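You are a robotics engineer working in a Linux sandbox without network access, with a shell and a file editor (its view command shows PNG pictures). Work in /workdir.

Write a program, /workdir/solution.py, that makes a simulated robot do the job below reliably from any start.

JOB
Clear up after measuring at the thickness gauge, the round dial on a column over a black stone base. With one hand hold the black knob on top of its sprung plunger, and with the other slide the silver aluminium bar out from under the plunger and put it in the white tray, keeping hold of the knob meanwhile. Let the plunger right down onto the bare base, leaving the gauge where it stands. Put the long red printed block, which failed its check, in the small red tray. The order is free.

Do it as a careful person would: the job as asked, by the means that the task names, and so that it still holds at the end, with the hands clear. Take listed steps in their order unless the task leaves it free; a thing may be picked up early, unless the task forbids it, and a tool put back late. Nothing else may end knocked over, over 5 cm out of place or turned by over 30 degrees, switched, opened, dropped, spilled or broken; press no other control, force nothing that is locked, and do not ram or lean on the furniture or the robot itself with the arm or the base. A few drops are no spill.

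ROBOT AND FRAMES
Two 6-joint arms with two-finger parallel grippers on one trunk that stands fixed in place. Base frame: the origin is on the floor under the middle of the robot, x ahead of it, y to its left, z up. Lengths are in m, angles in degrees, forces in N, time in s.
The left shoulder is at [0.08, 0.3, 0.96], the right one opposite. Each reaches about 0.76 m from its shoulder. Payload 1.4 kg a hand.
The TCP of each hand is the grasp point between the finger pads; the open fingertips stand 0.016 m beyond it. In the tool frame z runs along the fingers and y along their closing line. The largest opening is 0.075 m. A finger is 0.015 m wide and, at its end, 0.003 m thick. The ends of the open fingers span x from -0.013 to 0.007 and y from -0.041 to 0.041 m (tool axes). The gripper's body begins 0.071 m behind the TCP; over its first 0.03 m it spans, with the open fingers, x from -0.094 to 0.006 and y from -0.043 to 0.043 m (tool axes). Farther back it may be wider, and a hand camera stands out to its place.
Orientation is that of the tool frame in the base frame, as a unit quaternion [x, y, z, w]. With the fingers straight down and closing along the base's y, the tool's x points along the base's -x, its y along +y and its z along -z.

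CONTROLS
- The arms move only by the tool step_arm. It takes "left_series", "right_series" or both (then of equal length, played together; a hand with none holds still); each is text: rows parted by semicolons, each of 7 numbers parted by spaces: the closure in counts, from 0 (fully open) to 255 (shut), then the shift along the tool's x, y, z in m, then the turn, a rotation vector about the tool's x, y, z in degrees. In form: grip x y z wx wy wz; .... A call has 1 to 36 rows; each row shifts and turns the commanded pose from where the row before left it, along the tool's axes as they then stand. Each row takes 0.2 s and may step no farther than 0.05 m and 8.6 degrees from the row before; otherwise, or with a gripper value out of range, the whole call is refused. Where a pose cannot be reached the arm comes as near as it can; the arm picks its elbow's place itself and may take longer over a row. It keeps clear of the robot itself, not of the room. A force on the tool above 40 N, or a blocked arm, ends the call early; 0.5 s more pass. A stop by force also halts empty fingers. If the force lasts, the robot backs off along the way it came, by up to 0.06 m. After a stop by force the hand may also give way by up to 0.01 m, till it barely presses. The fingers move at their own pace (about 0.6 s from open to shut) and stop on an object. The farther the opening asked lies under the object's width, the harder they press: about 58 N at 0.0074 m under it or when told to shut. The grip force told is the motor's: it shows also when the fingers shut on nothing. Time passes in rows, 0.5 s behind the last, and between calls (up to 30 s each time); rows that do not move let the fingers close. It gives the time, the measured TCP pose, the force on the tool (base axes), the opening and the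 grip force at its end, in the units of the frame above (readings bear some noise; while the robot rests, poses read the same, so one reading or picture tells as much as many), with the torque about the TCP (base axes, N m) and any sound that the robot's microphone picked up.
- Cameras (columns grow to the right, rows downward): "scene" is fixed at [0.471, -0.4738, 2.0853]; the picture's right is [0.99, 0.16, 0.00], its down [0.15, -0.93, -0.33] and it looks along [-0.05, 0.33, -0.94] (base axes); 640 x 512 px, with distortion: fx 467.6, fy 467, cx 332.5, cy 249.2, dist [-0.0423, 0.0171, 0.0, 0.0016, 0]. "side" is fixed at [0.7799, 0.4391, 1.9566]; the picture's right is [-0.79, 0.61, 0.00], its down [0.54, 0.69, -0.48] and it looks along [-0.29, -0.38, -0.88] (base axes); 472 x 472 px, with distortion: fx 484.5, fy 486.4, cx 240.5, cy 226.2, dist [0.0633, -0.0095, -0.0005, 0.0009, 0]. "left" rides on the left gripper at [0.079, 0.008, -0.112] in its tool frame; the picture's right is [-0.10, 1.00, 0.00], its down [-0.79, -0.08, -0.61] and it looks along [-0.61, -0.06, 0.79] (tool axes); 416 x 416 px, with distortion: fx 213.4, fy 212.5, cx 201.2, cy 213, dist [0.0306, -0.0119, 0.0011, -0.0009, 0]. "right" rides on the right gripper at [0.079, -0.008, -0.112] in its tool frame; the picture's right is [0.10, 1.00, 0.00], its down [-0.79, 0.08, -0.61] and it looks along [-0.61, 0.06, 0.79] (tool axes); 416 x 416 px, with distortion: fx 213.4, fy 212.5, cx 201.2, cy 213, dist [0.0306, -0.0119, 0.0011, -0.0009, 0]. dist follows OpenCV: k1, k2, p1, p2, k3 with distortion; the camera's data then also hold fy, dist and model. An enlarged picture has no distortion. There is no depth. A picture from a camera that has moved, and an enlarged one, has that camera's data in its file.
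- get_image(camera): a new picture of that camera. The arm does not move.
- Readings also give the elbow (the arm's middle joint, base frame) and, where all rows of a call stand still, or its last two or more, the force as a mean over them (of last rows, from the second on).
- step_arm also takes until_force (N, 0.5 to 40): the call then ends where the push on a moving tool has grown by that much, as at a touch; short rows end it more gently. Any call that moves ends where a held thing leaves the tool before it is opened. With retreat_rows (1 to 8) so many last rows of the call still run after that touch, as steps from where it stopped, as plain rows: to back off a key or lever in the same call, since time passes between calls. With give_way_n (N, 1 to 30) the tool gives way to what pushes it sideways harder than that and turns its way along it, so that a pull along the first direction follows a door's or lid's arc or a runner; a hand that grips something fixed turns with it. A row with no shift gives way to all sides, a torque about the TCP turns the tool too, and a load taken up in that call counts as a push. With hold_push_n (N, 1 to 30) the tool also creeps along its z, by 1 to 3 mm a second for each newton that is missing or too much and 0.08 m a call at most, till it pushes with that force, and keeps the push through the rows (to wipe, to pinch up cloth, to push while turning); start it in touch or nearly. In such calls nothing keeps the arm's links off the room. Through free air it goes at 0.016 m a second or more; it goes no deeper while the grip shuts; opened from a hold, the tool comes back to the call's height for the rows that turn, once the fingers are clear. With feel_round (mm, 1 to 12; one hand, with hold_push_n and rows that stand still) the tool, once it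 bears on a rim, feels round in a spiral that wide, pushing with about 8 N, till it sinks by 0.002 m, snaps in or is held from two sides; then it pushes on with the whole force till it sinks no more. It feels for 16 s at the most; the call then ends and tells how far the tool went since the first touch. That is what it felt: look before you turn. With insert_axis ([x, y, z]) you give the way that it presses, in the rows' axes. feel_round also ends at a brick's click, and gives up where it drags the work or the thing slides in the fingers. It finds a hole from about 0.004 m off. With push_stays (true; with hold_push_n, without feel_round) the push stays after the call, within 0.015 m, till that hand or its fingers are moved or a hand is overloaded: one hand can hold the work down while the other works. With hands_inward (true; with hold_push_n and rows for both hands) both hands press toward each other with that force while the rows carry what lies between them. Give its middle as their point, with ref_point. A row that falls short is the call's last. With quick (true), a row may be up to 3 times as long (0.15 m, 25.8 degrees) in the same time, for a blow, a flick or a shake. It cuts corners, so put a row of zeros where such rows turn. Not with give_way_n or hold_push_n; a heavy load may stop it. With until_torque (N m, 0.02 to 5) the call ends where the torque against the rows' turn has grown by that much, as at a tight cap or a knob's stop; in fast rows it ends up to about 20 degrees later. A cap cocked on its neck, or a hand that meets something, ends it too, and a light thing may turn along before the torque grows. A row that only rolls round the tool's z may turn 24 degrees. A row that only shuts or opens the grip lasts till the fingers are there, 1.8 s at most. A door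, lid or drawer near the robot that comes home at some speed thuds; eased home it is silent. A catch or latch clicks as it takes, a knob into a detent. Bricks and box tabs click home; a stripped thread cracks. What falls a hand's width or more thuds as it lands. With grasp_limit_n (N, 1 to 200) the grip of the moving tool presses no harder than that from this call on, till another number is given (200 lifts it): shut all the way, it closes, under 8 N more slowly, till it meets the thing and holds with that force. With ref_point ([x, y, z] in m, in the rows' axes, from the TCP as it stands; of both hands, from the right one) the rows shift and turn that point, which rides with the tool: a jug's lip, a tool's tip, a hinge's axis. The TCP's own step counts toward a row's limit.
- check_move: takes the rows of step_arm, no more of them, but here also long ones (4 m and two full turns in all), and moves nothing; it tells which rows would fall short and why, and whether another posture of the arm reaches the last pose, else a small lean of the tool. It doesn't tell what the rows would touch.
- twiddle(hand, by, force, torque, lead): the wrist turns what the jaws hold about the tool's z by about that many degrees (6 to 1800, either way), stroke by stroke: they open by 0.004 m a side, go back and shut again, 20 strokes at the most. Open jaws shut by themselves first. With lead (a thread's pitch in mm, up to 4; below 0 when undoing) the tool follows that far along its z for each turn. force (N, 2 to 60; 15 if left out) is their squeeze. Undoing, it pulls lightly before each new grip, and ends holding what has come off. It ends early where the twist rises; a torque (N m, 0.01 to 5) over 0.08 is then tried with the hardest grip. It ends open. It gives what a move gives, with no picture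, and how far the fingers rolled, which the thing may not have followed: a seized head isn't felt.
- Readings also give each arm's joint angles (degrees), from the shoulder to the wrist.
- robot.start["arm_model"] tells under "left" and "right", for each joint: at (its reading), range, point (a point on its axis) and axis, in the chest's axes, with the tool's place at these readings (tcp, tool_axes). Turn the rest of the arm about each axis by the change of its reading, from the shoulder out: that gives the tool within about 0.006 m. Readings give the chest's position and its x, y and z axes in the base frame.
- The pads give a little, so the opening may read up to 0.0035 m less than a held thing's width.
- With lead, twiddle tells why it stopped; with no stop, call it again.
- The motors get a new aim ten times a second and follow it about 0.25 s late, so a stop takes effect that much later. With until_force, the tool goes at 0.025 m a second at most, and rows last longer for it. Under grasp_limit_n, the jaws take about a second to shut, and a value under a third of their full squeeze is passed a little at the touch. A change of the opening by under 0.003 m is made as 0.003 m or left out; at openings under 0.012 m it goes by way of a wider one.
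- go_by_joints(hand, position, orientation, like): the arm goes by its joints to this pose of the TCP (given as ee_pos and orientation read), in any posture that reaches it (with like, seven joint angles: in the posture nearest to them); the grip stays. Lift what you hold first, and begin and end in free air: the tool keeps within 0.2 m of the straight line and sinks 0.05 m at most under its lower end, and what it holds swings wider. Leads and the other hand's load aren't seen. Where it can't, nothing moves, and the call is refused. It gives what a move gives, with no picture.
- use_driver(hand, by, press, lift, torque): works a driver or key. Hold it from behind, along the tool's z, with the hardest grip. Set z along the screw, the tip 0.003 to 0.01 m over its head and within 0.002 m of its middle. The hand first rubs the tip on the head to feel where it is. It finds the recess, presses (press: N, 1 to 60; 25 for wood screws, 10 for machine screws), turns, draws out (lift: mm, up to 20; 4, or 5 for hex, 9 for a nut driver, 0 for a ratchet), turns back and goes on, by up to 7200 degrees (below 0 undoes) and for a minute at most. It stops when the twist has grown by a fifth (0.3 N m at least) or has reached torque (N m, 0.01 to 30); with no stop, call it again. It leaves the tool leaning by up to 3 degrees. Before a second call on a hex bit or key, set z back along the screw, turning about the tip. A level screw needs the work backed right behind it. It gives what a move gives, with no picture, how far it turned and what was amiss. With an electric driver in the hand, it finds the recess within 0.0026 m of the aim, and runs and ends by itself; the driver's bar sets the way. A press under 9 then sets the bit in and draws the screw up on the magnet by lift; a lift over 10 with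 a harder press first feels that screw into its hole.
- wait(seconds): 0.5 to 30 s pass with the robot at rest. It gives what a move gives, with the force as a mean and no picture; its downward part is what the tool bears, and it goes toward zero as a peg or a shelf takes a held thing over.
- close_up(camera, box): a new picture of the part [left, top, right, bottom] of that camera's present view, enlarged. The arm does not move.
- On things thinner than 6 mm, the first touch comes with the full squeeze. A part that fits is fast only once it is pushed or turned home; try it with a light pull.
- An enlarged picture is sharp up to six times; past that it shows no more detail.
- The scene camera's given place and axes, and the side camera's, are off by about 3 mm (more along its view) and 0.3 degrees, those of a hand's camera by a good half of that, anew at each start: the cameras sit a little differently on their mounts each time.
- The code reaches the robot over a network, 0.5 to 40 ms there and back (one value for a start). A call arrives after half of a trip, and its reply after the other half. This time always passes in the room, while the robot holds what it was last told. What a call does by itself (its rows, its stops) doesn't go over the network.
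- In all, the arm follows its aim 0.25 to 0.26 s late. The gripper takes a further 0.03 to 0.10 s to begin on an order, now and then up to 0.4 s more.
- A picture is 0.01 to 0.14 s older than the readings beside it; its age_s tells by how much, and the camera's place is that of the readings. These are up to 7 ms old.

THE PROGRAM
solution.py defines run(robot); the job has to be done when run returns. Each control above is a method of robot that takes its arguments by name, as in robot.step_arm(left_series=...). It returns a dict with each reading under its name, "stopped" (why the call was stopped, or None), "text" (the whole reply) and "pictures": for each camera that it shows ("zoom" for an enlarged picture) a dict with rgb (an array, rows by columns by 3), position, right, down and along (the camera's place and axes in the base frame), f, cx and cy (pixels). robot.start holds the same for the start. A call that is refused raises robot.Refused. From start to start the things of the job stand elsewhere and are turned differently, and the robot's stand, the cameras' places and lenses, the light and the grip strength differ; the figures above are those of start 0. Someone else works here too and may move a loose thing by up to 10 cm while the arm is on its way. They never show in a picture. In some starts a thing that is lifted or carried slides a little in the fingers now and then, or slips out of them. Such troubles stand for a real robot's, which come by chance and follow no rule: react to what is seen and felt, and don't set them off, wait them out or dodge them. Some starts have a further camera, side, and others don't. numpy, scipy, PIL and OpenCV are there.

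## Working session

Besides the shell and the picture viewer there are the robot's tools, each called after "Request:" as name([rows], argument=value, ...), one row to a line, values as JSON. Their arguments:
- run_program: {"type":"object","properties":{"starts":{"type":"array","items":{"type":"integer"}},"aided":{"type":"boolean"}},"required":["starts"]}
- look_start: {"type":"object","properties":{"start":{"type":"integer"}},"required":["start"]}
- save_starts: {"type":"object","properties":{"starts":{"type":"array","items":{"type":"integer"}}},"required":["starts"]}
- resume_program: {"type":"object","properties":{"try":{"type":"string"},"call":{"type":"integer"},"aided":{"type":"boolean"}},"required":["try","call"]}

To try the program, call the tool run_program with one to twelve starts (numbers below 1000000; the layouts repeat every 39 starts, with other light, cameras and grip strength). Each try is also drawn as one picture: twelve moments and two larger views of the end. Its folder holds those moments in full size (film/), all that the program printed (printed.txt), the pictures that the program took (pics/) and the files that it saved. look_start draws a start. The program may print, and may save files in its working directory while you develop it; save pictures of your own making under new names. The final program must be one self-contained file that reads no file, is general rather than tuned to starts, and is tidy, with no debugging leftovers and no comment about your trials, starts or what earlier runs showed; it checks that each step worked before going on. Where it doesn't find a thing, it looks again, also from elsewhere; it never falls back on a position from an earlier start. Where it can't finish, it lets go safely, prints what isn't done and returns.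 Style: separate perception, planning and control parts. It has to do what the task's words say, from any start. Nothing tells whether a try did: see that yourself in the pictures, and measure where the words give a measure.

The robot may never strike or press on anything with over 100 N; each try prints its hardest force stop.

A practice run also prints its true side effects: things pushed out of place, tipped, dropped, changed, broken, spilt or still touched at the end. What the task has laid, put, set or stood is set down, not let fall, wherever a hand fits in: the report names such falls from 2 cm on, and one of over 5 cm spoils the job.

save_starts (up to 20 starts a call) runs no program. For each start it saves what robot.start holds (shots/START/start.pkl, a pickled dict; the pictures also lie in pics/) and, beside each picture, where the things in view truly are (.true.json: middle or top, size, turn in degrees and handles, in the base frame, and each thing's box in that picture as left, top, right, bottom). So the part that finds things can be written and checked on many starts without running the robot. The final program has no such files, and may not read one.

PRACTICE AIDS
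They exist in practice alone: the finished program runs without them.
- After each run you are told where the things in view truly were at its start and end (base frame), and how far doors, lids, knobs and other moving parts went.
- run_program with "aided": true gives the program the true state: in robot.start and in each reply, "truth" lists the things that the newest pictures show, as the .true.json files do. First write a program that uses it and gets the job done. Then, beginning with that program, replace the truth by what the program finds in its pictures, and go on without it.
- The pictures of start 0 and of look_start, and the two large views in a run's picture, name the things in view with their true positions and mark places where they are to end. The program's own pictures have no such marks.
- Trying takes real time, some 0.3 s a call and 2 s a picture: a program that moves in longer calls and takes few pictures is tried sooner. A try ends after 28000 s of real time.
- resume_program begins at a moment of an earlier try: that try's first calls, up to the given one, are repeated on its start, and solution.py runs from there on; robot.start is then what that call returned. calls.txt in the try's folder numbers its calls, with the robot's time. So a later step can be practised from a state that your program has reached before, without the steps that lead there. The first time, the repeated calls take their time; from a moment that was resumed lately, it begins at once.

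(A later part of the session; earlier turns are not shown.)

```bash
cd /workdir/dev; cat src/25_search.py src/30_eyes.py
```

```text
# ======================================================================================
# Perception: where in a picture a thing may be
# ======================================================================================

MAP_CORNER, MAP_CELLS, MAP_STEP = np.array([0.2, -0.96]), (360, 850), 0.002
SEARCH_RADIUS = 0.82               # from the nearer shoulder


def likeness(rgb, colour):
    """How well each pixel goes with a colour, from 0 to 1. Glare may lighten black and red."""
    r, g, b = np.moveaxis(rgb.astype(np.float32) + 6, -1, 0)
    if colour == "red":
        return np.clip(((r - g - np.abs(g - b)) / (r + g) - 0.04) / 0.08, 0, 1)
    lightness = (r + g + b) / np.percentile(r + g + b, 70)
    greyness = np.clip((np.minimum(np.minimum(r, g), b) / np.maximum(np.maximum(r, g), b) - 0.55) / 0.15, 0, 1)
    return greyness * (np.clip(1.5 - lightness, 0.5, 1) if colour == "black" else np.clip(lightness / 0.2 - 1, 0, 1))


def colour_share(picture, thing, in_front=()):
    """How well the middle of a thing's place in a picture goes with its colour."""
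    mask = np.zeros_like(picture.covered)
    picture.fill(mask, thing.middle + 0.8 * (thing.corners() - thing.middle))
    for other in in_front:
        picture.fill(mask, other.corners(), 0)
    mask = (mask > 0) & (picture.covered == 0)
    return likeness(picture.rgb, thing.colour)[mask].mean() if mask.any() else 0.0


def rectangles(picture, thing, height, count):
    """Poses on the bench at which the picture shows the thing's footprint at the given height."""
    cells = np.dstack(np.meshgrid(*map(np.arange, MAP_CELLS)))
    ground = np.dstack([MAP_CORNER + MAP_STEP * cells, np.full(cells.shape[:2], BENCH + height)])
    uv = picture.project(ground)
    visible = picture.shows(ground.reshape(-1, 3)).reshape(cells.shape[:2])
    view = Picture(dict(rgb=sample(picture.rgb, uv), position=Z, right=X, down=Y, along=Z, f=1, cx=0, cy=0))
    field = view.edge_field(1.5) * visible[..., None]
    half = thing.size[:2] / 2
    coloured = sample(likeness(picture.rgb, thing.colour), uv) * visible
    weight = np.minimum(cv2.blur(coloured, (int(2 * half[1] / MAP_STEP),) * 2) / 0.7, 1)
    weight *= np.hypot(ground[..., 0] - 0.08, np.abs(ground[..., 1]) - 0.3) < SEARCH_RADIUS

    outline = along_outline(*half, 0.003, 0, MAP_STEP)
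    reach = int(np.hypot(*half) / MAP_STEP) + 2
    best, best_yaw = np.zeros_like(coloured), np.zeros_like(coloured)
    for yaw in np.arange(-90, 90, 90 / int(reach * 0.6)):
        points, directions = (part @ turn(Z, yaw).T for part in np.hsplit(outline, 2))
        column, row = np.round(points[:, :2] / MAP_STEP + reach).astype(int).T
        angle = 2 * np.arctan2(directions[:, 0], -directions[:, 1])
        kernel = np.zeros((2 * reach + 1, 2 * reach + 1, 2), np.float32)
        np.add.at(kernel, (row, column), np.stack([np.cos(angle), np.sin(angle)], 1) / len(outline))
        match = sum(cv2.filter2D(field[..., k], -1, kernel[..., k]) for k in (0, 1))
        best_yaw[match > best] = yaw
        best = np.maximum(best, match)

    best *= weight
    found = []
    while len(found) < count and best.max() > 0.08:
        row, column = np.unravel_index(best.argmax(), best.shape)
        found.append(standing(*ground[row, column, :2], best_yaw[row, column]))
        cv2.circle(best, (int(column), int(row)), 4, 0, -1)
    return found


def candidates(picture, thing, count):
    """The likeliest few places of a thing on the bench."""
    rated = []
    for T in rectangles(picture, thing, min(thing.size[2], STONE), 80):
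        fit = Fit(picture, [thing.at(T)], [sliding([0], T[:3, 3], 0.005, 3)])
        fit = fit.refined(fit.amounts, (1.5, 1.0))
        rated.append((fit.score * min(colour_share(picture, fit.things[0]) / 0.7, 1), fit.things[0]))
    best = []
    for _, found in sorted(rated, key=lambda pair: -pair[0]):
        if all(apart(found.pose, other.pose)[0] > 0.025 for other in best):
            best.append(found)
    return best[:count]


# ======================================================================================
# Perception: where the hands and the things truly are
# ======================================================================================

ERROR_SPREAD = np.array([1.0, 1.2, 1.2, 2.5, 2.5, 1.5] + [0.005] * 3 + [0.7] * 3)
ERROR_DRIFT = np.array([0.4, 0.3, 0.3, 1.0, 1.0, 0.7] + [0.003] * 3 + [0.5] * 3)
PLAY_IN_GRIP = np.array([0.005, 0.0007, 0.005, 1.5, 7, 1.5])   # of a held thing, in the tool's axes
SURE = 0.4                         # share of a thing's edges that a picture has to bear out


class Calibration:
    """A Kalman filter over the errors of one arm, which drift as its posture changes."""

    def __init__(self, side, q):
        self.arm, self.posture = Arm(side), q
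        self.covariance = np.diag(ERROR_SPREAD ** 2)
        self.mount = None          # correction of the camera's place, in the tool frame

    def slopes(self, q):
        """How the tool shifts and turns with each error."""
        here = self.arm.tool(q)
        others = (Arm(self.arm.side, self.arm.errors + step) for step in np.diag(0.01 * ERROR_SPREAD))
        return np.array([np.concatenate(difference(here, arm.tool(q))) for arm in others]).T / (0.01 * ERROR_SPREAD)

    def doubt(self, q):
        """Six shifts and turns by which the tool may be off in this posture."""
        travelled = np.linalg.norm(q - self.posture)
        self.covariance = self.covariance + np.diag(ERROR_DRIFT ** 2) * min(0.06 + travelled / 60, 1.5)
        self.posture, slopes = q, self.slopes(q)
        return np.linalg.cholesky(slopes @ self.covariance @ slopes.T)

    def learn(self, true_pose, doubt, remaining):
        """Takes in a measured pose of the tool, and the covariance that remains of the doubt."""
        gain = self.covariance @ self.slopes(self.posture).T @ np.linalg.inv(doubt @ doubt.T)
        for _ in range(4):
            miss = np.concatenate(difference(self.arm.tool(self.posture), true_pose))
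            self.arm = Arm(self.arm.side, self.arm.errors + gain @ miss)
        self.covariance = self.covariance - gain @ doubt @ (np.eye(6) - remaining) @ (gain @ doubt).T


def gauge_with_parts(T):
    """The gauge as after measuring: the bar lies across the base, under the plunger."""
    return [GAUGE.at(T), PLUNGER.at(T @ standing(PLUNGER_X, 0, 0, STONE + BAR.size[2])),
            BAR.at(T @ standing(PLUNGER_X + 0.003, 0, 90, STONE))]


def own_freedoms(things, spread):
    """How things may lie other than thought. The first stands on the bench; the others lie on
    or in it, and go along with it."""
    groups = []
    for k, thing in enumerate(things[1:], 1):
        along, across = thing.pose[:3, 0], thing.pose[:3, 1]
        if thing.name == "plunger":
            groups.append(Freedoms([k], thing.middle, np.r_[2 * spread * Z, 0, 0, 0]))
        elif things[0].name == "gauge":
            groups.append(Freedoms([k], thing.middle, [np.r_[2 * spread * along, 0, 0, 0],
                                                       np.r_[spread / 2 * across, 0, 0, 0], np.r_[0, 0, 0, 2 * Z]]))
        else:
            groups.append(floating([k], thing.middle, 2 * spread, 1500 * spread))
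    return groups + [sliding(range(len(things)), things[0].middle, spread, 500 * spread)]


class Eyes:
    """Keeps the poses of the things, by name, and brings them up to date from pictures."""

    def __init__(self, rig):
        self.rig, self.things = rig, {}
        self.overhead = [camera for camera in ("scene", "side") if camera in rig.robot.start["pictures"]]

    def __getitem__(self, kind):
        return self.things[kind.name]

    def knows(self, kind):
        return kind.name in self.things

    def keep(self, *things):
        self.things.update({thing.name: thing for thing in things})

    def forget(self, kind):
        self.things.pop(kind.name, None)

    def others(self, *kinds):
        return [thing for name, thing in self.things.items() if name not in [kind.name for kind in kinds]]

    def placed(self, picture, camera):
        """Puts a hand's camera where it truly is, for a picture that has it where it is read."""
        hand = self.rig.hands.get(camera)
        if hand:
            mount = pose() if hand.calibration.mount is None else hand.calibration.mount
            picture.move(hand.pose @ mount @ inverse(hand.read_pose))
        return picture

    def frame(self, camera, points, margin):
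        """The part of a camera's view that holds the points, with a margin round them."""
        whole = Picture(self.rig.robot.start["pictures"][camera])
        if camera in self.rig.hands:
            hand = self.rig.hands[camera]
            whole.move(hand.read_pose @ inverse(hand.first_pose))
        if points is None:
            return [0, 0, *whole.size.tolist()]
        uv = self.placed(whole, camera).project(points)
        span = np.ptp(uv, axis=0) + 2 * margin * whole.f / max(np.median(whole.depth(points)), 0.1)
        size = whole.size * np.clip((span / whole.size).max(), 0.2, 1)
        corner = np.clip((uv.min(0) + uv.max(0) - size) / 2, 0, whole.size - size)
        return np.concatenate([corner, corner + size]).astype(int).tolist()

    def picture(self, camera, points=None, margin=0.0):
        """A close-up of some points, or the whole view, with what the robot covers in it marked."""
        reply = self.rig.robot.close_up(camera=camera, box=self.frame(camera, points, margin))
        picture = self.placed(Picture(reply["pictures"]["zoom"]), camera)
        for side, hand in self.rig.hands.items():
            for finger in (-1, 1):
                points = apply(hand.pose, finger_points(FINGER, hand.opening, finger))
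                if (picture.depth(points) > 0.02).all():
                    picture.fill(picture.covered, points)
            body = carried(hand.pose, PALM) if side == camera else hand.spheres() + (0, 0, 0, 0.008)
            for *centre, radius in body[picture.depth(body[:, :3]) > 0.04]:
                column, row = picture.project(np.array(centre)).astype(int).tolist()
                cv2.circle(picture.covered, (column, row), int(radius * picture.f / picture.depth(centre)), 1, -1)
        picture.covered = cv2.dilate(picture.covered, np.ones((7, 7), np.uint8))
        return picture

    def blockers(self, things):
        return self.others(*things) + [hand.held for hand in self.rig.hands.values() if hand.load]

    def examine(self, camera, things, spread):
        """Fits things in a close-up. Gives them, back on their level, and how sure that is."""
        picture = self.picture(camera, np.vstack([thing.corners() for thing in things]), 3 * spread + 0.01)
        errors = (0.005, 2.0) if camera in self.rig.hands else (0.004, 0.15)
        freedoms = own_freedoms(things, spread) + [floating(range(len(things)), picture.eye, *errors)]
        fit = Fit(picture, things, freedoms, self.blockers(things)).solved()
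        first = fit.things[0]
        place = picture.on_level(picture.project(first.middle), things[0].middle[2])
        levelled = standing(*place[:2], yaw_of(first.pose), things[0].pose[2, 3]) @ inverse(first.pose)
        sure = fit.support[0] * min(fit.seen[0] / 60, colour_share(picture, first) / 0.6, 1)
        return [thing.at(levelled @ thing.pose) for thing in fit.things], sure

    def search(self, kind, camera):
        """Looks for a thing all over the bench."""
        best, surest = None, SURE
        for guess in candidates(self.picture(camera), kind, 8):
            if any(apart(guess.pose, other.pose)[0] < 0.03 for other in self.others(kind)):
                continue
            things, sure = self.examine(camera, gauge_with_parts(guess.pose) if kind is GAUGE else [guess], 0.008)
            if sure > surest:
                best, surest = things, sure
            if surest > 0.55:
                break
        if best:
            self.keep(*best)
        return bool(best)

    def find(self, kind, cameras=None):
        """Checks that a thing is where it was; else searches for it, with one camera after another."""
        for camera in cameras or self.overhead:
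            if self.knows(kind):
                (thing,), sure = self.examine(camera, [self[kind]], 0.008)
                if sure > 0.55:
                    self.keep(thing)
                    return True
            if self.search(kind, camera):
                return True
        return False

    def measure_mount(self, hand):
        """Finds from the open fingers how the hand's camera sits."""
        fingers = FINGERS.at(hand.pose)
        picture = self.picture(hand.side, apply(hand.pose, np.vstack([wire.points for wire in FINGERS.solids])), 0.005)
        picture.covered[:] = 0
        fit = Fit(picture, [fingers], [floating([0], picture.eye, 0.0012, 0.12)]).solved()
        if fit.score > SURE:
            hand.calibration.mount = inverse(fit.things[0].pose) @ hand.pose

    def look(self, hand, *kinds, spread=0.002):
        """Measures with the hand's camera where the hand truly is beside these things, how they
        lie, and how its load sits. Gives those of them that the picture bears out."""
        if hand.calibration.mount is None and hand.opening > OPEN - 0.001:
            self.measure_mount(hand)
        things, load = [self[kind] for kind in kinds], [hand.held] if hand.load else []
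        here, doubt = hand.pose, hand.calibration.doubt(hand.joints)
        freedoms = own_freedoms(things, spread) + [Freedoms(range(len(things)), here[:3, 3], doubt.T)]
        if load:
            play = np.kron(np.eye(2), here[:3, :3].T) * PLAY_IN_GRIP[:, None]
            freedoms.insert(0, Freedoms([len(things)], apply(here, PAD), play))
        margin = 0.01 + 2 * np.linalg.norm(doubt[:3], axis=1).max()
        picture = self.picture(hand.side, np.vstack([thing.corners() for thing in things + load]), margin)
        fit = Fit(picture, things + load, freedoms, self.others(*kinds)).solved()
        if fit.seen[0] < 30 or fit.support[0] < SURE or colour_share(picture, fit.things[0], load) < 0.5:
            return []
        error = freedoms[-1].motion(fit.amounts[-6:])
        hand.calibration.learn(inverse(error) @ here, doubt, np.linalg.inv(fit.certainty)[-6:, -6:])
        seen = [k for k in range(len(things)) if fit.support[k] > SURE]
        self.keep(*(fit.things[k].at(inverse(error) @ fit.things[k].pose) for k in seen))
        if load and fit.support[-1] > SURE:
            hand.load = hand.load.at(inverse(here) @ fit.things[-1].pose)
        return [kinds[k] for k in seen]
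```

```bash
cd /workdir/dev; cat src/40_paths.py src/45_plans.py
```

```text
# ======================================================================================
# Planning: free space and paths
# ======================================================================================

REST = np.array([0, -15, 110, 55, 90, 0.0])
# The gauge stands at the bench's front edge. In its frame: the strip that is worked on, and
# behind it the room that is left to small parts and to machines.
WORK_STRIP = (-0.08, 0.21)
BACK_OF_BENCH = Thing("back of the bench", None, (3, 3, 0), [
    Box((WORK_STRIP[1], 1), (-1.2, 1.2), (0, 0.045)), Box((0.32, 1), (-1.2, 1.2), (0, 0.5))])


class Space:
    """What an arm has to keep clear of: the bench, things, and the other arm."""

    def __init__(self, things, other=None):
        self.things = things
        self.other = None if other is None else other[other[:, 3] > 0]

    def gaps(self, spheres):
        centres, radii = spheres[:, :3], spheres[:, 3]
        gaps = centres[:, 2] - BENCH
        for thing in self.things:
            near = np.linalg.norm(centres - thing.middle, axis=1) < np.linalg.norm(thing.size) / 2 + 0.1
            if near.any():
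                gaps[near] = np.minimum(gaps[near], thing.distance(centres[near]))
        if self.other is not None:
            spans = np.linalg.norm(centres[:, None] - self.other[:, :3], axis=2) - self.other[:, 3]
            gaps = np.minimum(gaps, spans.min(1))
        return gaps - radii

    def clearance(self, arm, q, hand):
        """The least distance of the arm from anything, its own upper links included."""
        spheres = arm.spheres(q, hand)
        own, links = spheres[:len(hand)], spheres[len(hand):len(hand) + 11]
        spans = np.linalg.norm(own[:, None, :3] - links[:, :3], axis=2) - links[:, 3] - own[:, 3:]
        return min(self.gaps(np.vstack([own, spheres[len(hand) + 3:]])).min(), spans.min() + 0.03)


def passable(arm, ends, hand, space, margin):
    """A test for the postures on a way: they keep the margin, or less where they are near an
    end that itself lies closer to things."""
    gaps = [(arm.tool(q), space.clearance(arm, q, hand)) for q in ends]

    def allowed(q):
        if joint_room(q) < min(1.5, *map(joint_room, ends)):
            return False
        T = arm.tool(q)
        least = min(margin, *(0.7 * gap - 0.001 + 0.12 * apart(T, end)[0] for end, gap in gaps))
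        return space.clearance(arm, q, hand) >= least

    return allowed


def find_path(arm, start, goal, hand, space, margin=0.03):
    """Corner points of a free path in joint space, or None."""
    allowed = passable(arm, (start, goal), hand, space, margin)

    def free(a, b):
        count = int(np.abs((b - a) * (1, 1, 1, 0.6, 0.5, 0.3)).max() / 1.5) + 2
        shares = np.linspace(0, 1, count + 1)[1:-1]
        return all(allowed(a + (b - a) * share) for share in shares[np.argsort(np.abs(shares - 0.5))])

    def length(*corners):
        return sum(np.linalg.norm((b - a) * (1, 1, 1, 0.5, 0.4, 0.25)) for a, b in zip(corners, corners[1:]))

    if free(start, goal):
        return [start, goal]
    random = np.random.default_rng(0)
    vias = [REST]
    for _ in range(400):
        share = np.clip(random.uniform(-0.3, 1.3), 0, 1)
        scatter = random.standard_normal(6) * (15, 20, 20, 20, 15, 15) * random.random()
        vias.append(np.clip(start + (goal - start) * share + scatter, JOINT_LOW + 4, JOINT_HIGH - 4))
    first, last = [], []
    for via in sorted(filter(allowed, vias), key=lambda via: length(start, via, goal))[:120]:
        onward, back = free(via, goal), free(start, via)
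        if onward and back:
            return [start, via, goal]
        first += [via] * back
        last += [via] * onward
    for a, b in sorted(itertools.product(first, last), key=lambda pair: length(start, *pair, goal))[:80]:
        if free(a, b):
            return [start, a, b, goal]
    return None


def low_path(arm, start, goal, hand, space, margin=0.012):
    """A path on which the TCP goes straight, arching no higher than it has to, or None."""
    allowed = passable(arm, (start, goal), hand, space, margin)
    a, b = arm.tool(start)[:3, 3], arm.tool(goal)[:3, 3]
    shares = np.linspace(0, 1, int(np.abs(goal - start).max() / 2) + 8)[1:-1]
    for arch in (0, 0.01, 0.02, 0.035, 0.06):
        path = [arm.joints(pose(arm.tool(start + (goal - start) * share)[:3, :3],
                                a + (b - a) * share + arch * np.sin(np.pi * share) ** 0.6 * Z)) for share in shares]
        if all(map(allowed, path)):
            return [start, *path, goal]
    return None


def straight_path(arm, start, goal, steps=8):
    """A path on which the tool goes straight to a pose, or None."""
    first = arm.tool(start)
    path = [arm.joints(between(first, goal, share)) for share in np.linspace(0, 1, steps + 1)[1:]]
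    return [start, *path] if min(map(joint_room, path)) > min(0, joint_room(start) - 1) else None


def way_out(arm, start, hand, space):
    """A short straight path that leads from among the things, upward if nothing is in the way."""
    T = arm.tool(start)
    back = np.cross(Z, T[:3, 1])

    def room(path):
        return sum(min(space.clearance(arm, q, hand), 0.015) for q in path)

    shifts = (0.035 * Z, 0.035 * Z + 0.012 * back, -0.05 * T[:3, 2], 0.05 * back + 0.005 * Z)
    paths = [straight_path(arm, start, shifted(T, shift)) for shift in shifts]
    return max(filter(None, paths), key=room, default=None)


def eased(arm, path, pace):
    """Postures along a path, at most pace (m) apart at the tool, starting and ending softly."""
    fine = np.vstack([np.linspace(a, b, int(np.abs(b - a).max() / 3) + 1, endpoint=False)
                      for a, b in zip(path, path[1:])] + [path[-1]])
    poses = [arm.tool(q) for q in fine]
    spans = np.array(list(itertools.starmap(apart, zip(poses, poses[1:])))) / (pace, 170 * pace)
    spans = np.maximum(spans.max(1), np.abs(np.diff(fine, axis=0)).max(1) / (250 * pace))
    effort = np.concatenate([[0], np.cumsum(spans + 1e-6)])
    for count in itertools.count(1):
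        speed = np.minimum(np.minimum(np.arange(count) + 1, count - np.arange(count)) / 3, 1)
        if speed.sum() >= effort[-1]:
            marks = np.cumsum(speed) / speed.sum() * effort[-1]
            return np.array([np.interp(marks, effort, angles) for angles in fine.T]).T


# ======================================================================================
# Planning: where to look from, how to take hold and how to set down
# ======================================================================================

HOVER = 0.009                      # of fingers or load over what they are about to go down beside
GRIP_DEPTH = 0.013                 # of the fingertips under a thing's top
KNOB_LIFT = 0.012
AWKWARD = 6                        # cost above which a way of laying a thing down is given up
LET_GO = 0.007                     # how much wider than a thing the fingers open inside a tray

Grasp = collections.namedtuple("Grasp", "tool width opening")     # tool: in the thing's frame


def strain(q):
    """Cost of a posture; it grows toward the ends of the joints' ranges."""
    if joint_room(q) < 2.5:
        return np.inf
    return ((6 / np.minimum(q - JOINT_LOW, JOINT_HIGH - q)) ** 2).sum()


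def strain_over(arm, T, shift):
    """The greater strain of a pose and of that pose shifted."""
    return max(strain(arm.joints(T)), strain(arm.joints(shifted(T, shift))))


def crowding(gap, least=0.002):
    return (0.004 / gap) ** 2 if gap > least else np.inf


def cheapest(options, extra):
    """The best of (cost, option) pairs and its whole cost; extra(option) is the part of the
    cost that is slow to work out."""
    best, least = None, np.inf
    for cost, option in sorted(options, key=lambda pair: pair[0]):
        if cost >= least:
            break
        cost += extra(option)
        if cost < least:
            best, least = option, cost
    return best, least


def pinch(rotation, place, tips):
    """The tool with its pads over a place and its lowest fingertip at the given height."""
    lowest = (finger_points(FINGER[:2], 0, 1) @ rotation[2]).min()
    return pose(rotation, (*(place - rotation[:2] @ PAD), tips - lowest))


def viewpoint(arm, point, heading, pitch, space):
    """A posture with the fingers pointing at a point from a safe distance, about as given."""
    straight = (arm.heading_to(point) - heading + 180) % 360 - 180
    options = []
    for back, share, steepness in itertools.product((0.08, 0.1, 0.13, 0.16, 0.2), np.linspace(0, 1, 6), (0, -10, 10, -20)):
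        rotation = tool_rotation(heading + share * straight, pitch + share * (50 - pitch) + steepness)
        q = arm.joints(pose(rotation, point - back * rotation[:, 2]))
        options.append((strain(q) + 20 * back + share + abs(steepness) / 30, q))
    hand = hand_spheres(OPEN)
    return cheapest(options, lambda q: crowding(space.clearance(arm, q, hand), 0.035))[0]


def grasps(thing):
    """Ways to pinch a lying thing from above, across its width or across its length."""
    for heading, pitch in itertools.product((0, 90, 180, 270), range(34, 125, 5)):
        width = thing.size[1 if heading % 180 == 0 else 0]
        if width < OPEN:
            tool = pinch(tool_rotation(heading, pitch), np.zeros(2), thing.size[2] - GRIP_DEPTH)
            for opening in sorted({min(width + room, OPEN) for room in (0.012, 0.026)}):
                yield Grasp(tool, width, opening)


def grasp_strain(arm, thing, grasp):
    """Cost of a grasp before crowding; it favours room beside the fingers and a steep hand."""
    return (strain_over(arm, thing.pose @ grasp.tool, 0.03 * Z) + 0.008 / (grasp.opening - grasp.width)
            + ((heading_and_pitch(grasp.tool)[1] - 65) / 45) ** 2)


def grasp_crowding(arm, thing, grasp, space):
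    hand = hand_spheres(grasp.opening, 0.005, 0.004)
    return crowding(space.clearance(arm, arm.joints(thing.pose @ grasp.tool), hand))


def beds(kind, tray):
    """The ways in which a thing lies in the middle of a tray with play all round: (yaw, play)."""
    yaws = np.arange(0, 360, 3)
    plays = np.array([(tray.size[:2] / 2 - TRAY_WALL - np.abs(turn(Z, yaw)[:2, :2]) @ kind.size[:2] / 2).min()
                      for yaw in yaws])
    return [(yaw, play) for yaw, play in zip(yaws, plays) if play > 0.62 * plays.max()]


def placement(arm, load, width, tray, space, near=None):
    """The tool's pose for letting go of its load as low in a tray as the fingers can follow,
    and its cost. The load's pose is that in the tool frame."""
    floor, rim = tray.pose[2, 3] + TRAY_FLOOR, tray.pose[2, 3] + tray.size[2]
    options = []
    for yaw, play in beds(load, tray):
        level = standing(0, 0, yaw_of(tray.pose) + yaw) @ inverse(load.pose)
        for tilt in (0, 5, -5, 10, 15, 20) if play > 0.005 else (0,):
            T = pose(turn(level[:3, 1], tilt)) @ level
            tilted = load.at(T @ load.pose)
            T = shifted(T, (*(tray.pose[:2, 3] - tilted.middle[:2]), floor - tilted.corners()[:, 2].min()))
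            fall = apply(T, load.middle)[2] - floor - load.size[2] / 2
            cost = strain_over(arm, T, (rim - floor + HOVER) * Z) + fall / 0.008 + (0.003 / play) ** 2
            options.append((cost + (0 if near is None else apart(T, near)[1] / 15), (T, min(play / 3, 0.003))))
    hand = hand_spheres(width + LET_GO, 0.003, 0.005)

    def rise(option):
        spheres = carried(option[0], hand)
        return next((up for up in np.arange(0, 0.017, 0.001)
                     if space.gaps(spheres + (0, 0, up, 0)).min() > option[1]), np.inf)

    best, cost = cheapest(options, lambda option: rise(option) / 0.008)
    return (shifted(best[0], rise(best) * Z) if best else None), cost


def stopover(arm, load, tray, space, bench, origin):
    """The tool's pose for setting its load down on the bench, near the origin, so that it can
    be taken anew in a way that serves for the tray; and its cost."""
    suited = [grasp for grasp in grasps(load) if grasp.opening > grasp.width + 0.02
              and placement(arm, load.at(inverse(grasp.tool)), grasp.width, tray, space)[1] < 4]
    if not suited:
        return None, np.inf
    beside, options = apply(inverse(bench), origin)[1], []
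    for x, y, yaw in itertools.product(WORK_STRIP[0] + np.array([0.06, 0.09, 0.13]),
                                       beside + np.linspace(-0.2, 0.2, 9), range(0, 360, 15)):
        T = bench @ standing(x, y, yaw, 0)
        options.append((strain_over(arm, T @ inverse(load.pose), 0.03 * Z) + 4 * np.linalg.norm(T[:2, 3] - origin[:2]), T))
    hand = hand_spheres(OPEN, padding=0.004)

    def extra(T):
        if (min(thing.distance(T[None, :3, 3])[0] for thing in space.things) < load.size[0] / 2 + 0.03
                or space.clearance(arm, arm.joints(T @ inverse(load.pose)), hand) < 0.005):
            return np.inf
        return cheapest([(grasp_strain(arm, load.at(T), grasp), grasp) for grasp in suited],
                        lambda grasp: grasp_crowding(arm, load.at(T), grasp, space))[1]

    best, cost = cheapest(options, extra)
    return (None if best is None else best @ inverse(load.pose)), cost


def choose_grasp(arm, thing, tray, space, bench, near=None):
    """The best grasp that also serves to lay the thing in the tray; failing that, the best one
    that serves for a stopover; or None."""
    options = [(grasp_strain(arm, thing, grasp) + (0 if near is None else apart(thing.pose @ grasp.tool, near)[1] / 15),
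                grasp) for grasp in grasps(thing)]
    options = [(cost + grasp_crowding(arm, thing, grasp, space), grasp) for cost, grasp in options if cost < np.inf]
    best, cost = cheapest(options, lambda grasp: placement(arm, thing.at(inverse(grasp.tool)), grasp.width, tray, space)[1])
    if cost < AWKWARD:
        return best
    for cost, grasp in sorted(options, key=lambda pair: pair[0])[:3]:
        if cost + stopover(arm, thing.at(inverse(grasp.tool)), tray, space, bench, thing.middle)[1] < np.inf:
            return grasp
    return best


def knob_grasp(arm, plunger, space):
    """The tool's pose for holding the knob, in the plunger's frame, and its cost."""
    knob = apply(plunger.pose, KNOB_HEIGHT * Z)
    options = []
    for swing, pitch in itertools.product((0, -15, 15, -30, 30), (15, 5, 25, -5)):
        rotation = tool_rotation(arm.heading_to(knob) + swing, pitch)
        T = pose(rotation, knob - rotation @ (PAD / 2))
        options.append((max(strain_over(arm, T, KNOB_LIFT * Z), strain_over(arm, T, -BAR.size[2] * Z))
                        + abs(swing) / 60 + abs(pitch - 15) / 60, T))
    hand = hand_spheres(OPEN)
    best, cost = cheapest(options, lambda T: crowding(space.clearance(arm, arm.joints(T), hand) / 4))
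    return (None if best is None else inverse(plunger.pose) @ best), cost


def end_grasp(arm, bar, space):
    """A grasp of the bar by one of its ends, from along its length, and its cost."""
    width, options = bar.size[1], []
    for end, pitch, inset in itertools.product((-1, 1), range(24, 52, 2), (0.012, 0.016, 0.02)):
        tool = pinch(tool_rotation(90 + 90 * end, pitch), np.array([end * (bar.size[0] / 2 - inset), 0]), 0.005)
        cost = strain_over(arm, bar.pose @ tool, 0.05 * end * bar.pose[:3, 0])
        options.append((cost + 0.003 / inset + ((pitch - 39) / 8) ** 2, Grasp(tool, width, width + 0.02)))
    hand = hand_spheres(width + 0.02, 0.005)

    def extra(grasp):
        T = bar.pose @ grasp.tool
        over_top = hand[apply(grasp.tool, hand[:, :3])[:, 2] + hand[:, 3] > bar.size[2]]
        gaps = [space.gaps(carried(shifted(T, -way * np.cross(T[:3, 1], Z)), over_top)).min() for way in (0, 0.03, 0.06)]
        return 4 * crowding(min(gaps)) + grasp_crowding(arm, bar, grasp, space) / 10

    return cheapest(options, extra)
```

```bash
cd /workdir/dev; cat src/50_control.py src/60_job.py
```

```text
# ======================================================================================
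# Control: moving the arms and working the fingers
# ======================================================================================

ROWS_PER_CALL = 36
TRAVEL, CARRY, SLOW = 0.04, 0.025, 0.01                        # paces, in m a row
CREEP = 0.006                                                  # m between two readings
FRICTION_LAG = np.array([0.1, 0.55, 0.25, 0.2, 0.15, 0.15])    # degrees that a joint trails by
MOST_SAG = 3.0                                                 # degrees; bounds the push when blocked
FINE_STEPS = np.array([0.5, 0.2, 0.4, 0.6, 0.6, 0.6])          # the shoulder sticks: spare it
READING_WEIGHTS = np.diag([1 / 0.0001] * 3 + [1 / 0.07] * 3)


class Setback(Exception):
    """A step did not work out."""


def strictness(T, along, across, up, angle=1.5):
    """Weights for missing a pose, from what may be missed along the hand's heading, along its
    closing line and upward (m), and in angle (degrees)."""
    axes = np.array([np.cross(T[:3, 1], Z) / along, T[:3, 1] / across, Z / up])
    return np.block([[axes, np.zeros((3, 3))], [np.zeros((3, 3)), np.eye(3) / angle]])


class Hand:
    """One arm with its gripper. Poses are true ones, as far as the calibration knows them."""

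    def __init__(self, rig, side):
        self.rig, self.side = rig, side
        self.nominal = Arm(side)
        self.read()
        self.first_pose = self.read_pose
        self.calibration = Calibration(side, self.joints)
        self.closure, self.load = 0, None                      # load: a thing, in the tool frame
        self.restart()

    def read(self):
        readings = self.rig.readings
        rotation = Rotation.from_quat(readings[self.side + "_orientation"]).as_matrix()
        self.read_pose = pose(rotation, readings[self.side + "_ee_pos"])
        rounded = np.delete(readings[self.side + "_joint angles"], 2)
        self.joints = self.nominal.nudged(rounded, self.read_pose, READING_WEIGHTS, np.full(6, 0.1))
        self.opening = readings[self.side + "_grip_width"]

    def restart(self):
        """Takes the place where the arm stands for the one that it was told."""
        self.aim, self.order, self.sag, self.way = self.read_pose, self.joints, np.zeros(6), np.zeros(6)

    @property
    def arm(self):
        return self.calibration.arm

    @property
    def pose(self):
        return self.arm.tool(self.joints)

    @property
    def held(self):
        return self.load.at(self.pose @ self.load.pose)

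    def shape(self):
        """Spheres round the hand and its load, in the tool frame."""
        spheres = hand_spheres(self.opening)
        return np.vstack([spheres, as_spheres(self.load.edges(Z, 0.008)[0])]) if self.load else spheres

    def spheres(self):
        return self.arm.spheres(self.joints, self.shape())

    def send(self, aims, **options):
        rows = []
        for aim in aims:
            step, self.aim = inverse(self.aim) @ aim, aim
            spin = np.degrees(Rotation.from_matrix(step[:3, :3]).as_rotvec())
            rows.append("%d %.5f %.5f %.5f %.3f %.3f %.3f" % (self.closure, *step[:3, 3], *spin))
        for first in range(0, len(rows), ROWS_PER_CALL):
            series = {self.side + "_series": ";".join(rows[first:first + ROWS_PER_CALL])}
            stopped = self.rig.step(**series, **options)
            if stopped:
                self.restart()
                raise Setback(f"the {self.side} arm was stopped: {stopped}")

    def follow(self, postures):
        """Goes through postures. Each joint is told to go farther than it is meant to, by its
        friction and by what it has been seen to sag."""
        orders, last = [], self.joints
        for q in postures:
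            turning = np.abs(q - last) > 0.1
            self.way, last = np.where(turning, np.sign(q - last), self.way), np.where(turning, q, last)
            orders.append(np.clip(q + self.sag + FRICTION_LAG * self.way, JOINT_LOW, JOINT_HIGH))
        orders, self.order = [(self.order + orders[0]) / 2] + orders, orders[-1]
        self.send([self.nominal.tool(order) for order in orders])
        seen = self.order - self.joints - FRICTION_LAG * self.way
        self.sag = np.clip(self.sag + 0.7 * (seen - self.sag), -MOST_SAG, MOST_SAG)

    def move(self, path, pace):
        if path is None:
            raise Setback(f"the {self.side} arm has no free way")
        self.follow(eased(self.arm, path, pace))

    def glide(self, goal, pace=SLOW):
        self.move(straight_path(self.arm, self.joints, goal), pace)

    def miss(self, goal, weights):
        return np.abs(weights @ np.concatenate(difference(self.pose, goal))).max()

    def settle(self, goal, weights, tries=8):
        """Corrects the pose in small steps until it is within the weights of the goal."""
        for _ in range(tries):
            if self.miss(goal, weights) <= 1:
                break
            self.follow([self.arm.nudged(self.joints, goal, weights, FINE_STEPS)])

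    def creep(self, goal, weights, tries=4):
        """Goes straight to a goal in short steps, each of which makes up for the last one's miss."""
        distance, angle = apart(self.pose, goal)
        path = straight_path(self.arm, self.joints, goal, round(max(distance / CREEP, angle / 3, 1)))
        if path is None:
            raise Setback(f"the {self.side} arm does not reach that far")
        for last, q in zip(path, path[1:]):
            self.follow([self.arm.nudged(self.joints + q - last, self.arm.tool(q), weights, FINE_STEPS)])
        self.settle(goal, weights, tries)

    def open(self, opening=OPEN):
        self.closure, self.load = int(round(255 * (1 - min(opening / OPEN, 1)))), None
        self.send([self.aim] * 2)

    def shut(self, force):
        self.closure = 255
        self.send([self.aim] * 3, grasp_limit_n=force)

    def grips(self, width, slack=0.004):
        return self.closure == 255 and -0.005 < self.opening - width < slack


class Rig:
    """The robot with its latest readings."""

    def __init__(self, robot):
        self.robot, self.readings = robot, robot.start
        self.hands = {side: Hand(self, side) for side in ("left", "right")}

    def other(self, hand):
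        return self.hands["left" if hand.side == "right" else "right"]

    def step(self, **arguments):
        """Calls step_arm; gives why it was stopped, if it was."""
        try:
            self.readings = self.robot.step_arm(**arguments)
        except self.robot.Refused as refusal:
            return str(refusal)
        for hand in self.hands.values():
            hand.read()
        return self.readings["stopped"]


# ======================================================================================
# Control: the skills
# ======================================================================================

FIRM_GRIP, KNOB_GRIP = 40, 20      # N


def lies_in(thing, tray):
    """Whether a thing lies flat on the floor of a tray."""
    own = apply(inverse(tray.pose), thing.corners())
    return (np.abs(own[:, :2]) < tray.size[:2] / 2 + 0.002).all() and own[:, 2].max() < thing.size[2] + 0.009


def backed(T, distance):
    """A pose of the tool moved level, against its heading."""
    return shifted(T, distance * np.cross(Z, T[:3, 1]))


class Worker:
    """What one hand can do with the help of the eyes."""

    def __init__(self, hand, eyes):
        self.hand, self.eyes = hand, eyes
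        self.width = None          # of what it holds

    # ---- getting about

    def space(self, *ignored):
        things = self.eyes.others(*ignored)
        if self.eyes.knows(GAUGE):
            things.append(BACK_OF_BENCH.at(self.eyes[GAUGE].pose))
        return Space(things, self.eyes.rig.other(self.hand).spheres())

    def travel(self, q):
        """Goes to a posture clear of everything; with a load, as low as it can."""
        hand = self.hand
        if q is None:
            raise Setback(f"the {hand.side} arm does not reach that far")
        way = (hand.arm, hand.joints, q, hand.shape(), self.space())
        if hand.load:
            hand.move(low_path(*way) or find_path(*way, 0.012), CARRY)
            self.check_load()
        else:
            hand.move(find_path(*way) or find_path(*way, 0.012), TRAVEL)

    def withdraw(self):
        hand, space = self.hand, self.space()
        if space.clearance(hand.arm, hand.joints, hand.shape()) < 0.02:
            hand.move(way_out(hand.arm, hand.joints, hand.shape(), space), SLOW)

    def park(self, swing=0):
        self.travel(REST + (swing, 0, 0, 0, 0, 0))

    # ---- looking

    def locate(self, kind):
        """Finds a thing from above; if need be, with the arm out of the way."""
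        for swing in (None, 0, -45):
            if swing is not None:
                self.park(swing)
            if self.eyes.find(kind):
                return
        raise Setback(f"the {kind.name} is not to be seen")

    def look(self, *kinds, spread=0.002):
        seen = self.eyes.look(self.hand, *kinds, spread=spread)
        if not seen:
            raise Setback(f"the {kinds[0].name} is not where it was")
        return seen

    def view(self, point, heading, pitch, *kinds):
        """Looks at things from a distance."""
        self.travel(viewpoint(self.hand.arm, point, heading, pitch, self.space()))
        return self.look(*kinds, spread=0.003)

    def align(self, wanted, tolerances, *kinds):
        """Looks and corrects until the hand is seen to be at the pose that wanted() gives."""
        hand = self.hand
        for _ in range(6):
            goal = wanted()
            weights = strictness(goal, *tolerances)
            if max(np.divide(apart(hand.pose, goal), (CREEP, 3))) > 1:
                hand.creep(goal, weights, 0)
            hand.settle(goal, 1.3 * weights)
            self.look(*kinds, spread=0.001)
            if hand.miss(wanted(), weights) <= 1:
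                return
        if hand.miss(wanted(), weights) > 2:
            raise Setback(f"the {hand.side} hand does not line up with the {kinds[0].name}")

    # ---- picking and placing

    def take(self, kind, width):
        hand = self.hand
        hand.shut(FIRM_GRIP)
        if not hand.grips(width):
            raise Setback(f"the {kind.name} is not between the fingers")
        load = self.eyes[kind].at(inverse(hand.pose) @ self.eyes[kind].pose)
        hand.load, self.width = load.at(shifted(load.pose, -load.middle[1] * Y)), width
        self.eyes.forget(kind)

    def check_load(self):
        if not self.hand.grips(self.width):
            raise Setback(f"the {self.hand.load.name} has slipped out of the fingers")

    def let_go(self, level, room=LET_GO):
        """Opens the fingers; the load comes to lie at the given height."""
        self.check_load()
        self.eyes.keep(self.hand.held.resting(level))
        self.hand.open(self.width + room)

    def pick(self, kind, tray):
        """Takes a thing off the bench, in a way that serves for the tray."""
        hand, eyes = self.hand, self.eyes

        def choose(near=None):
            grasp = choose_grasp(hand.arm, eyes[kind], eyes[tray], self.space(kind), eyes[GAUGE].pose, near)
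            if grasp is None:
                raise Setback(f"the {kind.name} cannot be reached")
            return grasp

        def over(height):
            return shifted(eyes[kind].pose @ grasp.tool, height * Z)

        grasp = choose()
        hand.open()
        self.view(eyes[kind].middle, *heading_and_pitch(over(0)), kind)
        grasp = choose(near=over(0))
        hand.open(grasp.opening)
        self.travel(hand.arm.joints(over(GRIP_DEPTH + 1.5 * HOVER)))
        self.look(kind)
        across = np.clip((grasp.opening - grasp.width) / 6, 0.0008, 0.002)
        self.align(lambda: over(GRIP_DEPTH + HOVER), (0.003, across, 0.003), kind)
        hand.creep(over(0), strictness(over(0), 0.003, 1.5 * across, 0.002))
        if hand.pose[2, 3] > over(0.005)[2, 3]:
            raise Setback(f"the fingers did not come down beside the {kind.name}")
        self.take(kind, grasp.width)
        hand.glide(shifted(hand.pose, 0.025 * Z))

    def lay(self, tray):
        """Lays the load in a tray; False if it is not held in a way that serves for that."""
        hand, eyes = self.hand, self.eyes

        def plan(near=None):
            return placement(hand.arm, hand.load, self.width, eyes[tray], self.space(), near)

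        def over(height):
            nonlocal goal
            goal, _ = plan(goal)
            if goal is None:
                raise Setback(f"the {hand.load.name} cannot be laid in the {tray.name}")
            underside = hand.load.at(goal @ hand.load.pose).corners()[:, 2].min()
            return shifted(goal, (BENCH + tray.size[2] + height - underside) * Z)

        goal, cost = plan()
        if cost > AWKWARD:
            return False
        self.travel(hand.arm.joints(over(1.7 * HOVER)))
        self.look(tray, spread=0.003)
        play = min(max(play for _, play in beds(hand.load, eyes[tray])), 0.006)
        self.align(lambda: over(HOVER), (play / 2.5, play / 2, 0.003), tray)
        self.check_load()
        hand.creep(goal, strictness(goal, play / 2, play / 1.5, 0.003), 3)
        if hand.pose[2, 3] > goal[2, 3] + 0.006:
            raise Setback(f"the {hand.load.name} did not go down into the {tray.name}")
        self.let_go(BENCH + TRAY_FLOOR)
        hand.creep(shifted(hand.pose, 0.03 * Z), strictness(goal, 0.003, 0.002, 0.005), 0)
        return True

    def stop_over(self, tray):
        """Sets the load down on the bench where it can be taken anew."""
        hand = self.hand
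        T, _ = stopover(hand.arm, hand.load, self.eyes[tray], self.space(), self.eyes[GAUGE].pose, hand.held.middle)
        if T is None:
            raise Setback(f"the {tray.name} cannot be reached")
        self.travel(hand.arm.joints(shifted(T, 0.025 * Z)))
        self.set_down()

    def set_down(self):
        """Lowers the load onto the bench right under it, and lets go."""
        hand = self.hand
        goal = shifted(hand.pose, (BENCH - 0.005 - hand.held.corners()[:, 2].min()) * Z)
        hand.creep(goal, strictness(goal, 0.004, 0.004, 0.003), 1)
        self.let_go(BENCH, 0.02)
        self.withdraw()

    def sees_inside(self, kind, tray):
        return kind in self.look(tray, kind) and lies_in(self.eyes[kind], self.eyes[tray])

    def recover(self):
        """After a setback: lets the fingers go if they hold nothing, and gets clear of things."""
        hand = self.hand
        if hand.closure == 255 and not (hand.load and hand.grips(self.width)):
            if hand.load:
                self.eyes.keep(hand.held.resting())
            hand.open(hand.opening + 0.02)
        self.withdraw()

    def put(self, kind, tray):
        """One go at getting a thing into a tray, from wherever it is now."""
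        for _ in range(3):
            self.locate(tray)
            if not self.hand.load:
                self.locate(kind)
                self.pick(kind, tray)
            if self.lay(tray):
                if self.sees_inside(kind, tray):
                    return
                break
            self.stop_over(tray)
        raise Setback(f"the {kind.name} does not lie in the {tray.name}")

    # ---- the gauge

    def hold_knob(self):
        hand, eyes = self.hand, self.eyes

        def knob(back=0.0):
            T = eyes[PLUNGER].pose @ grip
            return shifted(T, -back * T[:3, 2])

        grip, _ = knob_grasp(hand.arm, eyes[PLUNGER], self.space(PLUNGER))
        if grip is None:
            raise Setback("the knob cannot be reached")
        hand.open()
        self.view(eyes[GAUGE].middle + 0.02 * Z, heading_and_pitch(knob())[0], 42, GAUGE, PLUNGER, BAR)
        self.travel(hand.arm.joints(knob(0.045)))
        self.look(GAUGE, PLUNGER)
        hand.glide(knob())
        self.look(GAUGE, PLUNGER)
        self.align(knob, (0.003, 0.001, 0.002), GAUGE, PLUNGER)
        hand.shut(KNOB_GRIP)
        if not hand.grips(KNOB_WIDTH):
            raise Setback("the knob is not between the fingers")
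        self.knob_pose, self.plunger = hand.pose, eyes[PLUNGER]

    def move_plunger(self, height, tries):
        """Brings the plunger's foot to a height over the base."""
        hand = self.hand
        goal = shifted(self.knob_pose, (BENCH + STONE + height - self.plunger.pose[2, 3]) * Z)
        hand.creep(goal, strictness(goal, 0.002, 0.0015, 0.002), tries)
        self.eyes.keep(self.plunger.at(shifted(self.plunger.pose, (hand.pose[2, 3] - self.knob_pose[2, 3]) * Z)))

    def reach_for_bar(self):
        """Brings the open fingers round the end of the bar on the gauge."""
        hand, eyes = self.hand, self.eyes

        def choose():
            grasp, _ = end_grasp(hand.arm, eyes[BAR], self.space(BAR))
            if grasp is None:
                raise Setback("the bar cannot be reached")
            return grasp

        def end():
            return eyes[BAR].pose @ grasp.tool

        grasp = choose()
        hand.open()
        self.view(end()[:3, 3], *heading_and_pitch(end()), GAUGE, BAR, PLUNGER)
        grasp = choose()
        hand.open(grasp.opening)
        self.travel(hand.arm.joints(shifted(backed(end(), 0.035), 0.008 * Z)))
        self.look(GAUGE, BAR, PLUNGER)
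        self.align(end, (0.002, 0.0015, 0.002), GAUGE, BAR, PLUNGER)
        return grasp

    def slide_bar_out(self, grasp):
        """Draws the bar part of the way, takes it nearer to its middle and draws it clear."""
        hand, eyes = self.hand, self.eyes
        start = eyes[BAR].pose @ grasp.tool
        weights = strictness(start, 0.003, 0.002, 0.002)
        self.take(BAR, grasp.width)
        hand.creep(shifted(backed(start, 0.031), 0.002 * Z), weights, 2)
        self.let_go(BENCH + STONE, grasp.opening - grasp.width)
        hand.creep(start, weights, 0)
        self.look(GAUGE, BAR, PLUNGER)
        hand.settle(start, weights)
        self.take(BAR, grasp.width)
        hand.creep(shifted(backed(start, 0.036), 0.004 * Z), weights, 0)
        hand.glide(shifted(backed(start, 0.06), 0.016 * Z))


# ======================================================================================
# The job
# ======================================================================================

def persist(worker, step, *arguments, tries=4):
    """Carries out a step, anew after each setback."""
    for remaining in reversed(range(tries)):
        try:
            return step(*arguments)
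        except Setback:
            worker.recover()
            if not remaining:
                raise


class Job:
    def __init__(self, robot):
        self.rig = Rig(robot)
        self.eyes = Eyes(self.rig)
        self.left, self.right = (Worker(self.rig.hands[side], self.eyes) for side in ("left", "right"))

    def run(self):
        left, right = self.left, self.right
        for hand in self.rig.hands.values():
            hand.move([hand.joints, REST + (hand.joints[0], 0, 0, 0, 0, 0)], TRAVEL)
        right.locate(GAUGE)
        right.locate(BLOCK)
        right.locate(RED_TRAY)
        left.locate(WHITE_TRAY)
        try:
            persist(right, right.put, BLOCK, RED_TRAY)
        except Setback as setback:
            print("Not done: the block:", setback)
        persist(right, right.hold_knob)
        grasp = persist(left, left.reach_for_bar)
        right.move_plunger(BAR.size[2] + KNOB_LIFT, 4)
        left.slide_bar_out(grasp)
        persist(left, left.put, BAR, WHITE_TRAY)
        left.park()
        right.move_plunger(-0.004, 2)
        right.hand.open()
        self.eyes.keep(PLUNGER.at(self.eyes[GAUGE].pose @ standing(PLUNGER_X, 0, 0, STONE)))
        right.hand.glide(shifted(right.hand.pose, -0.05 * right.hand.pose[:3, 2]))
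        right.park()


def run(robot):
    Job(robot).run()
```

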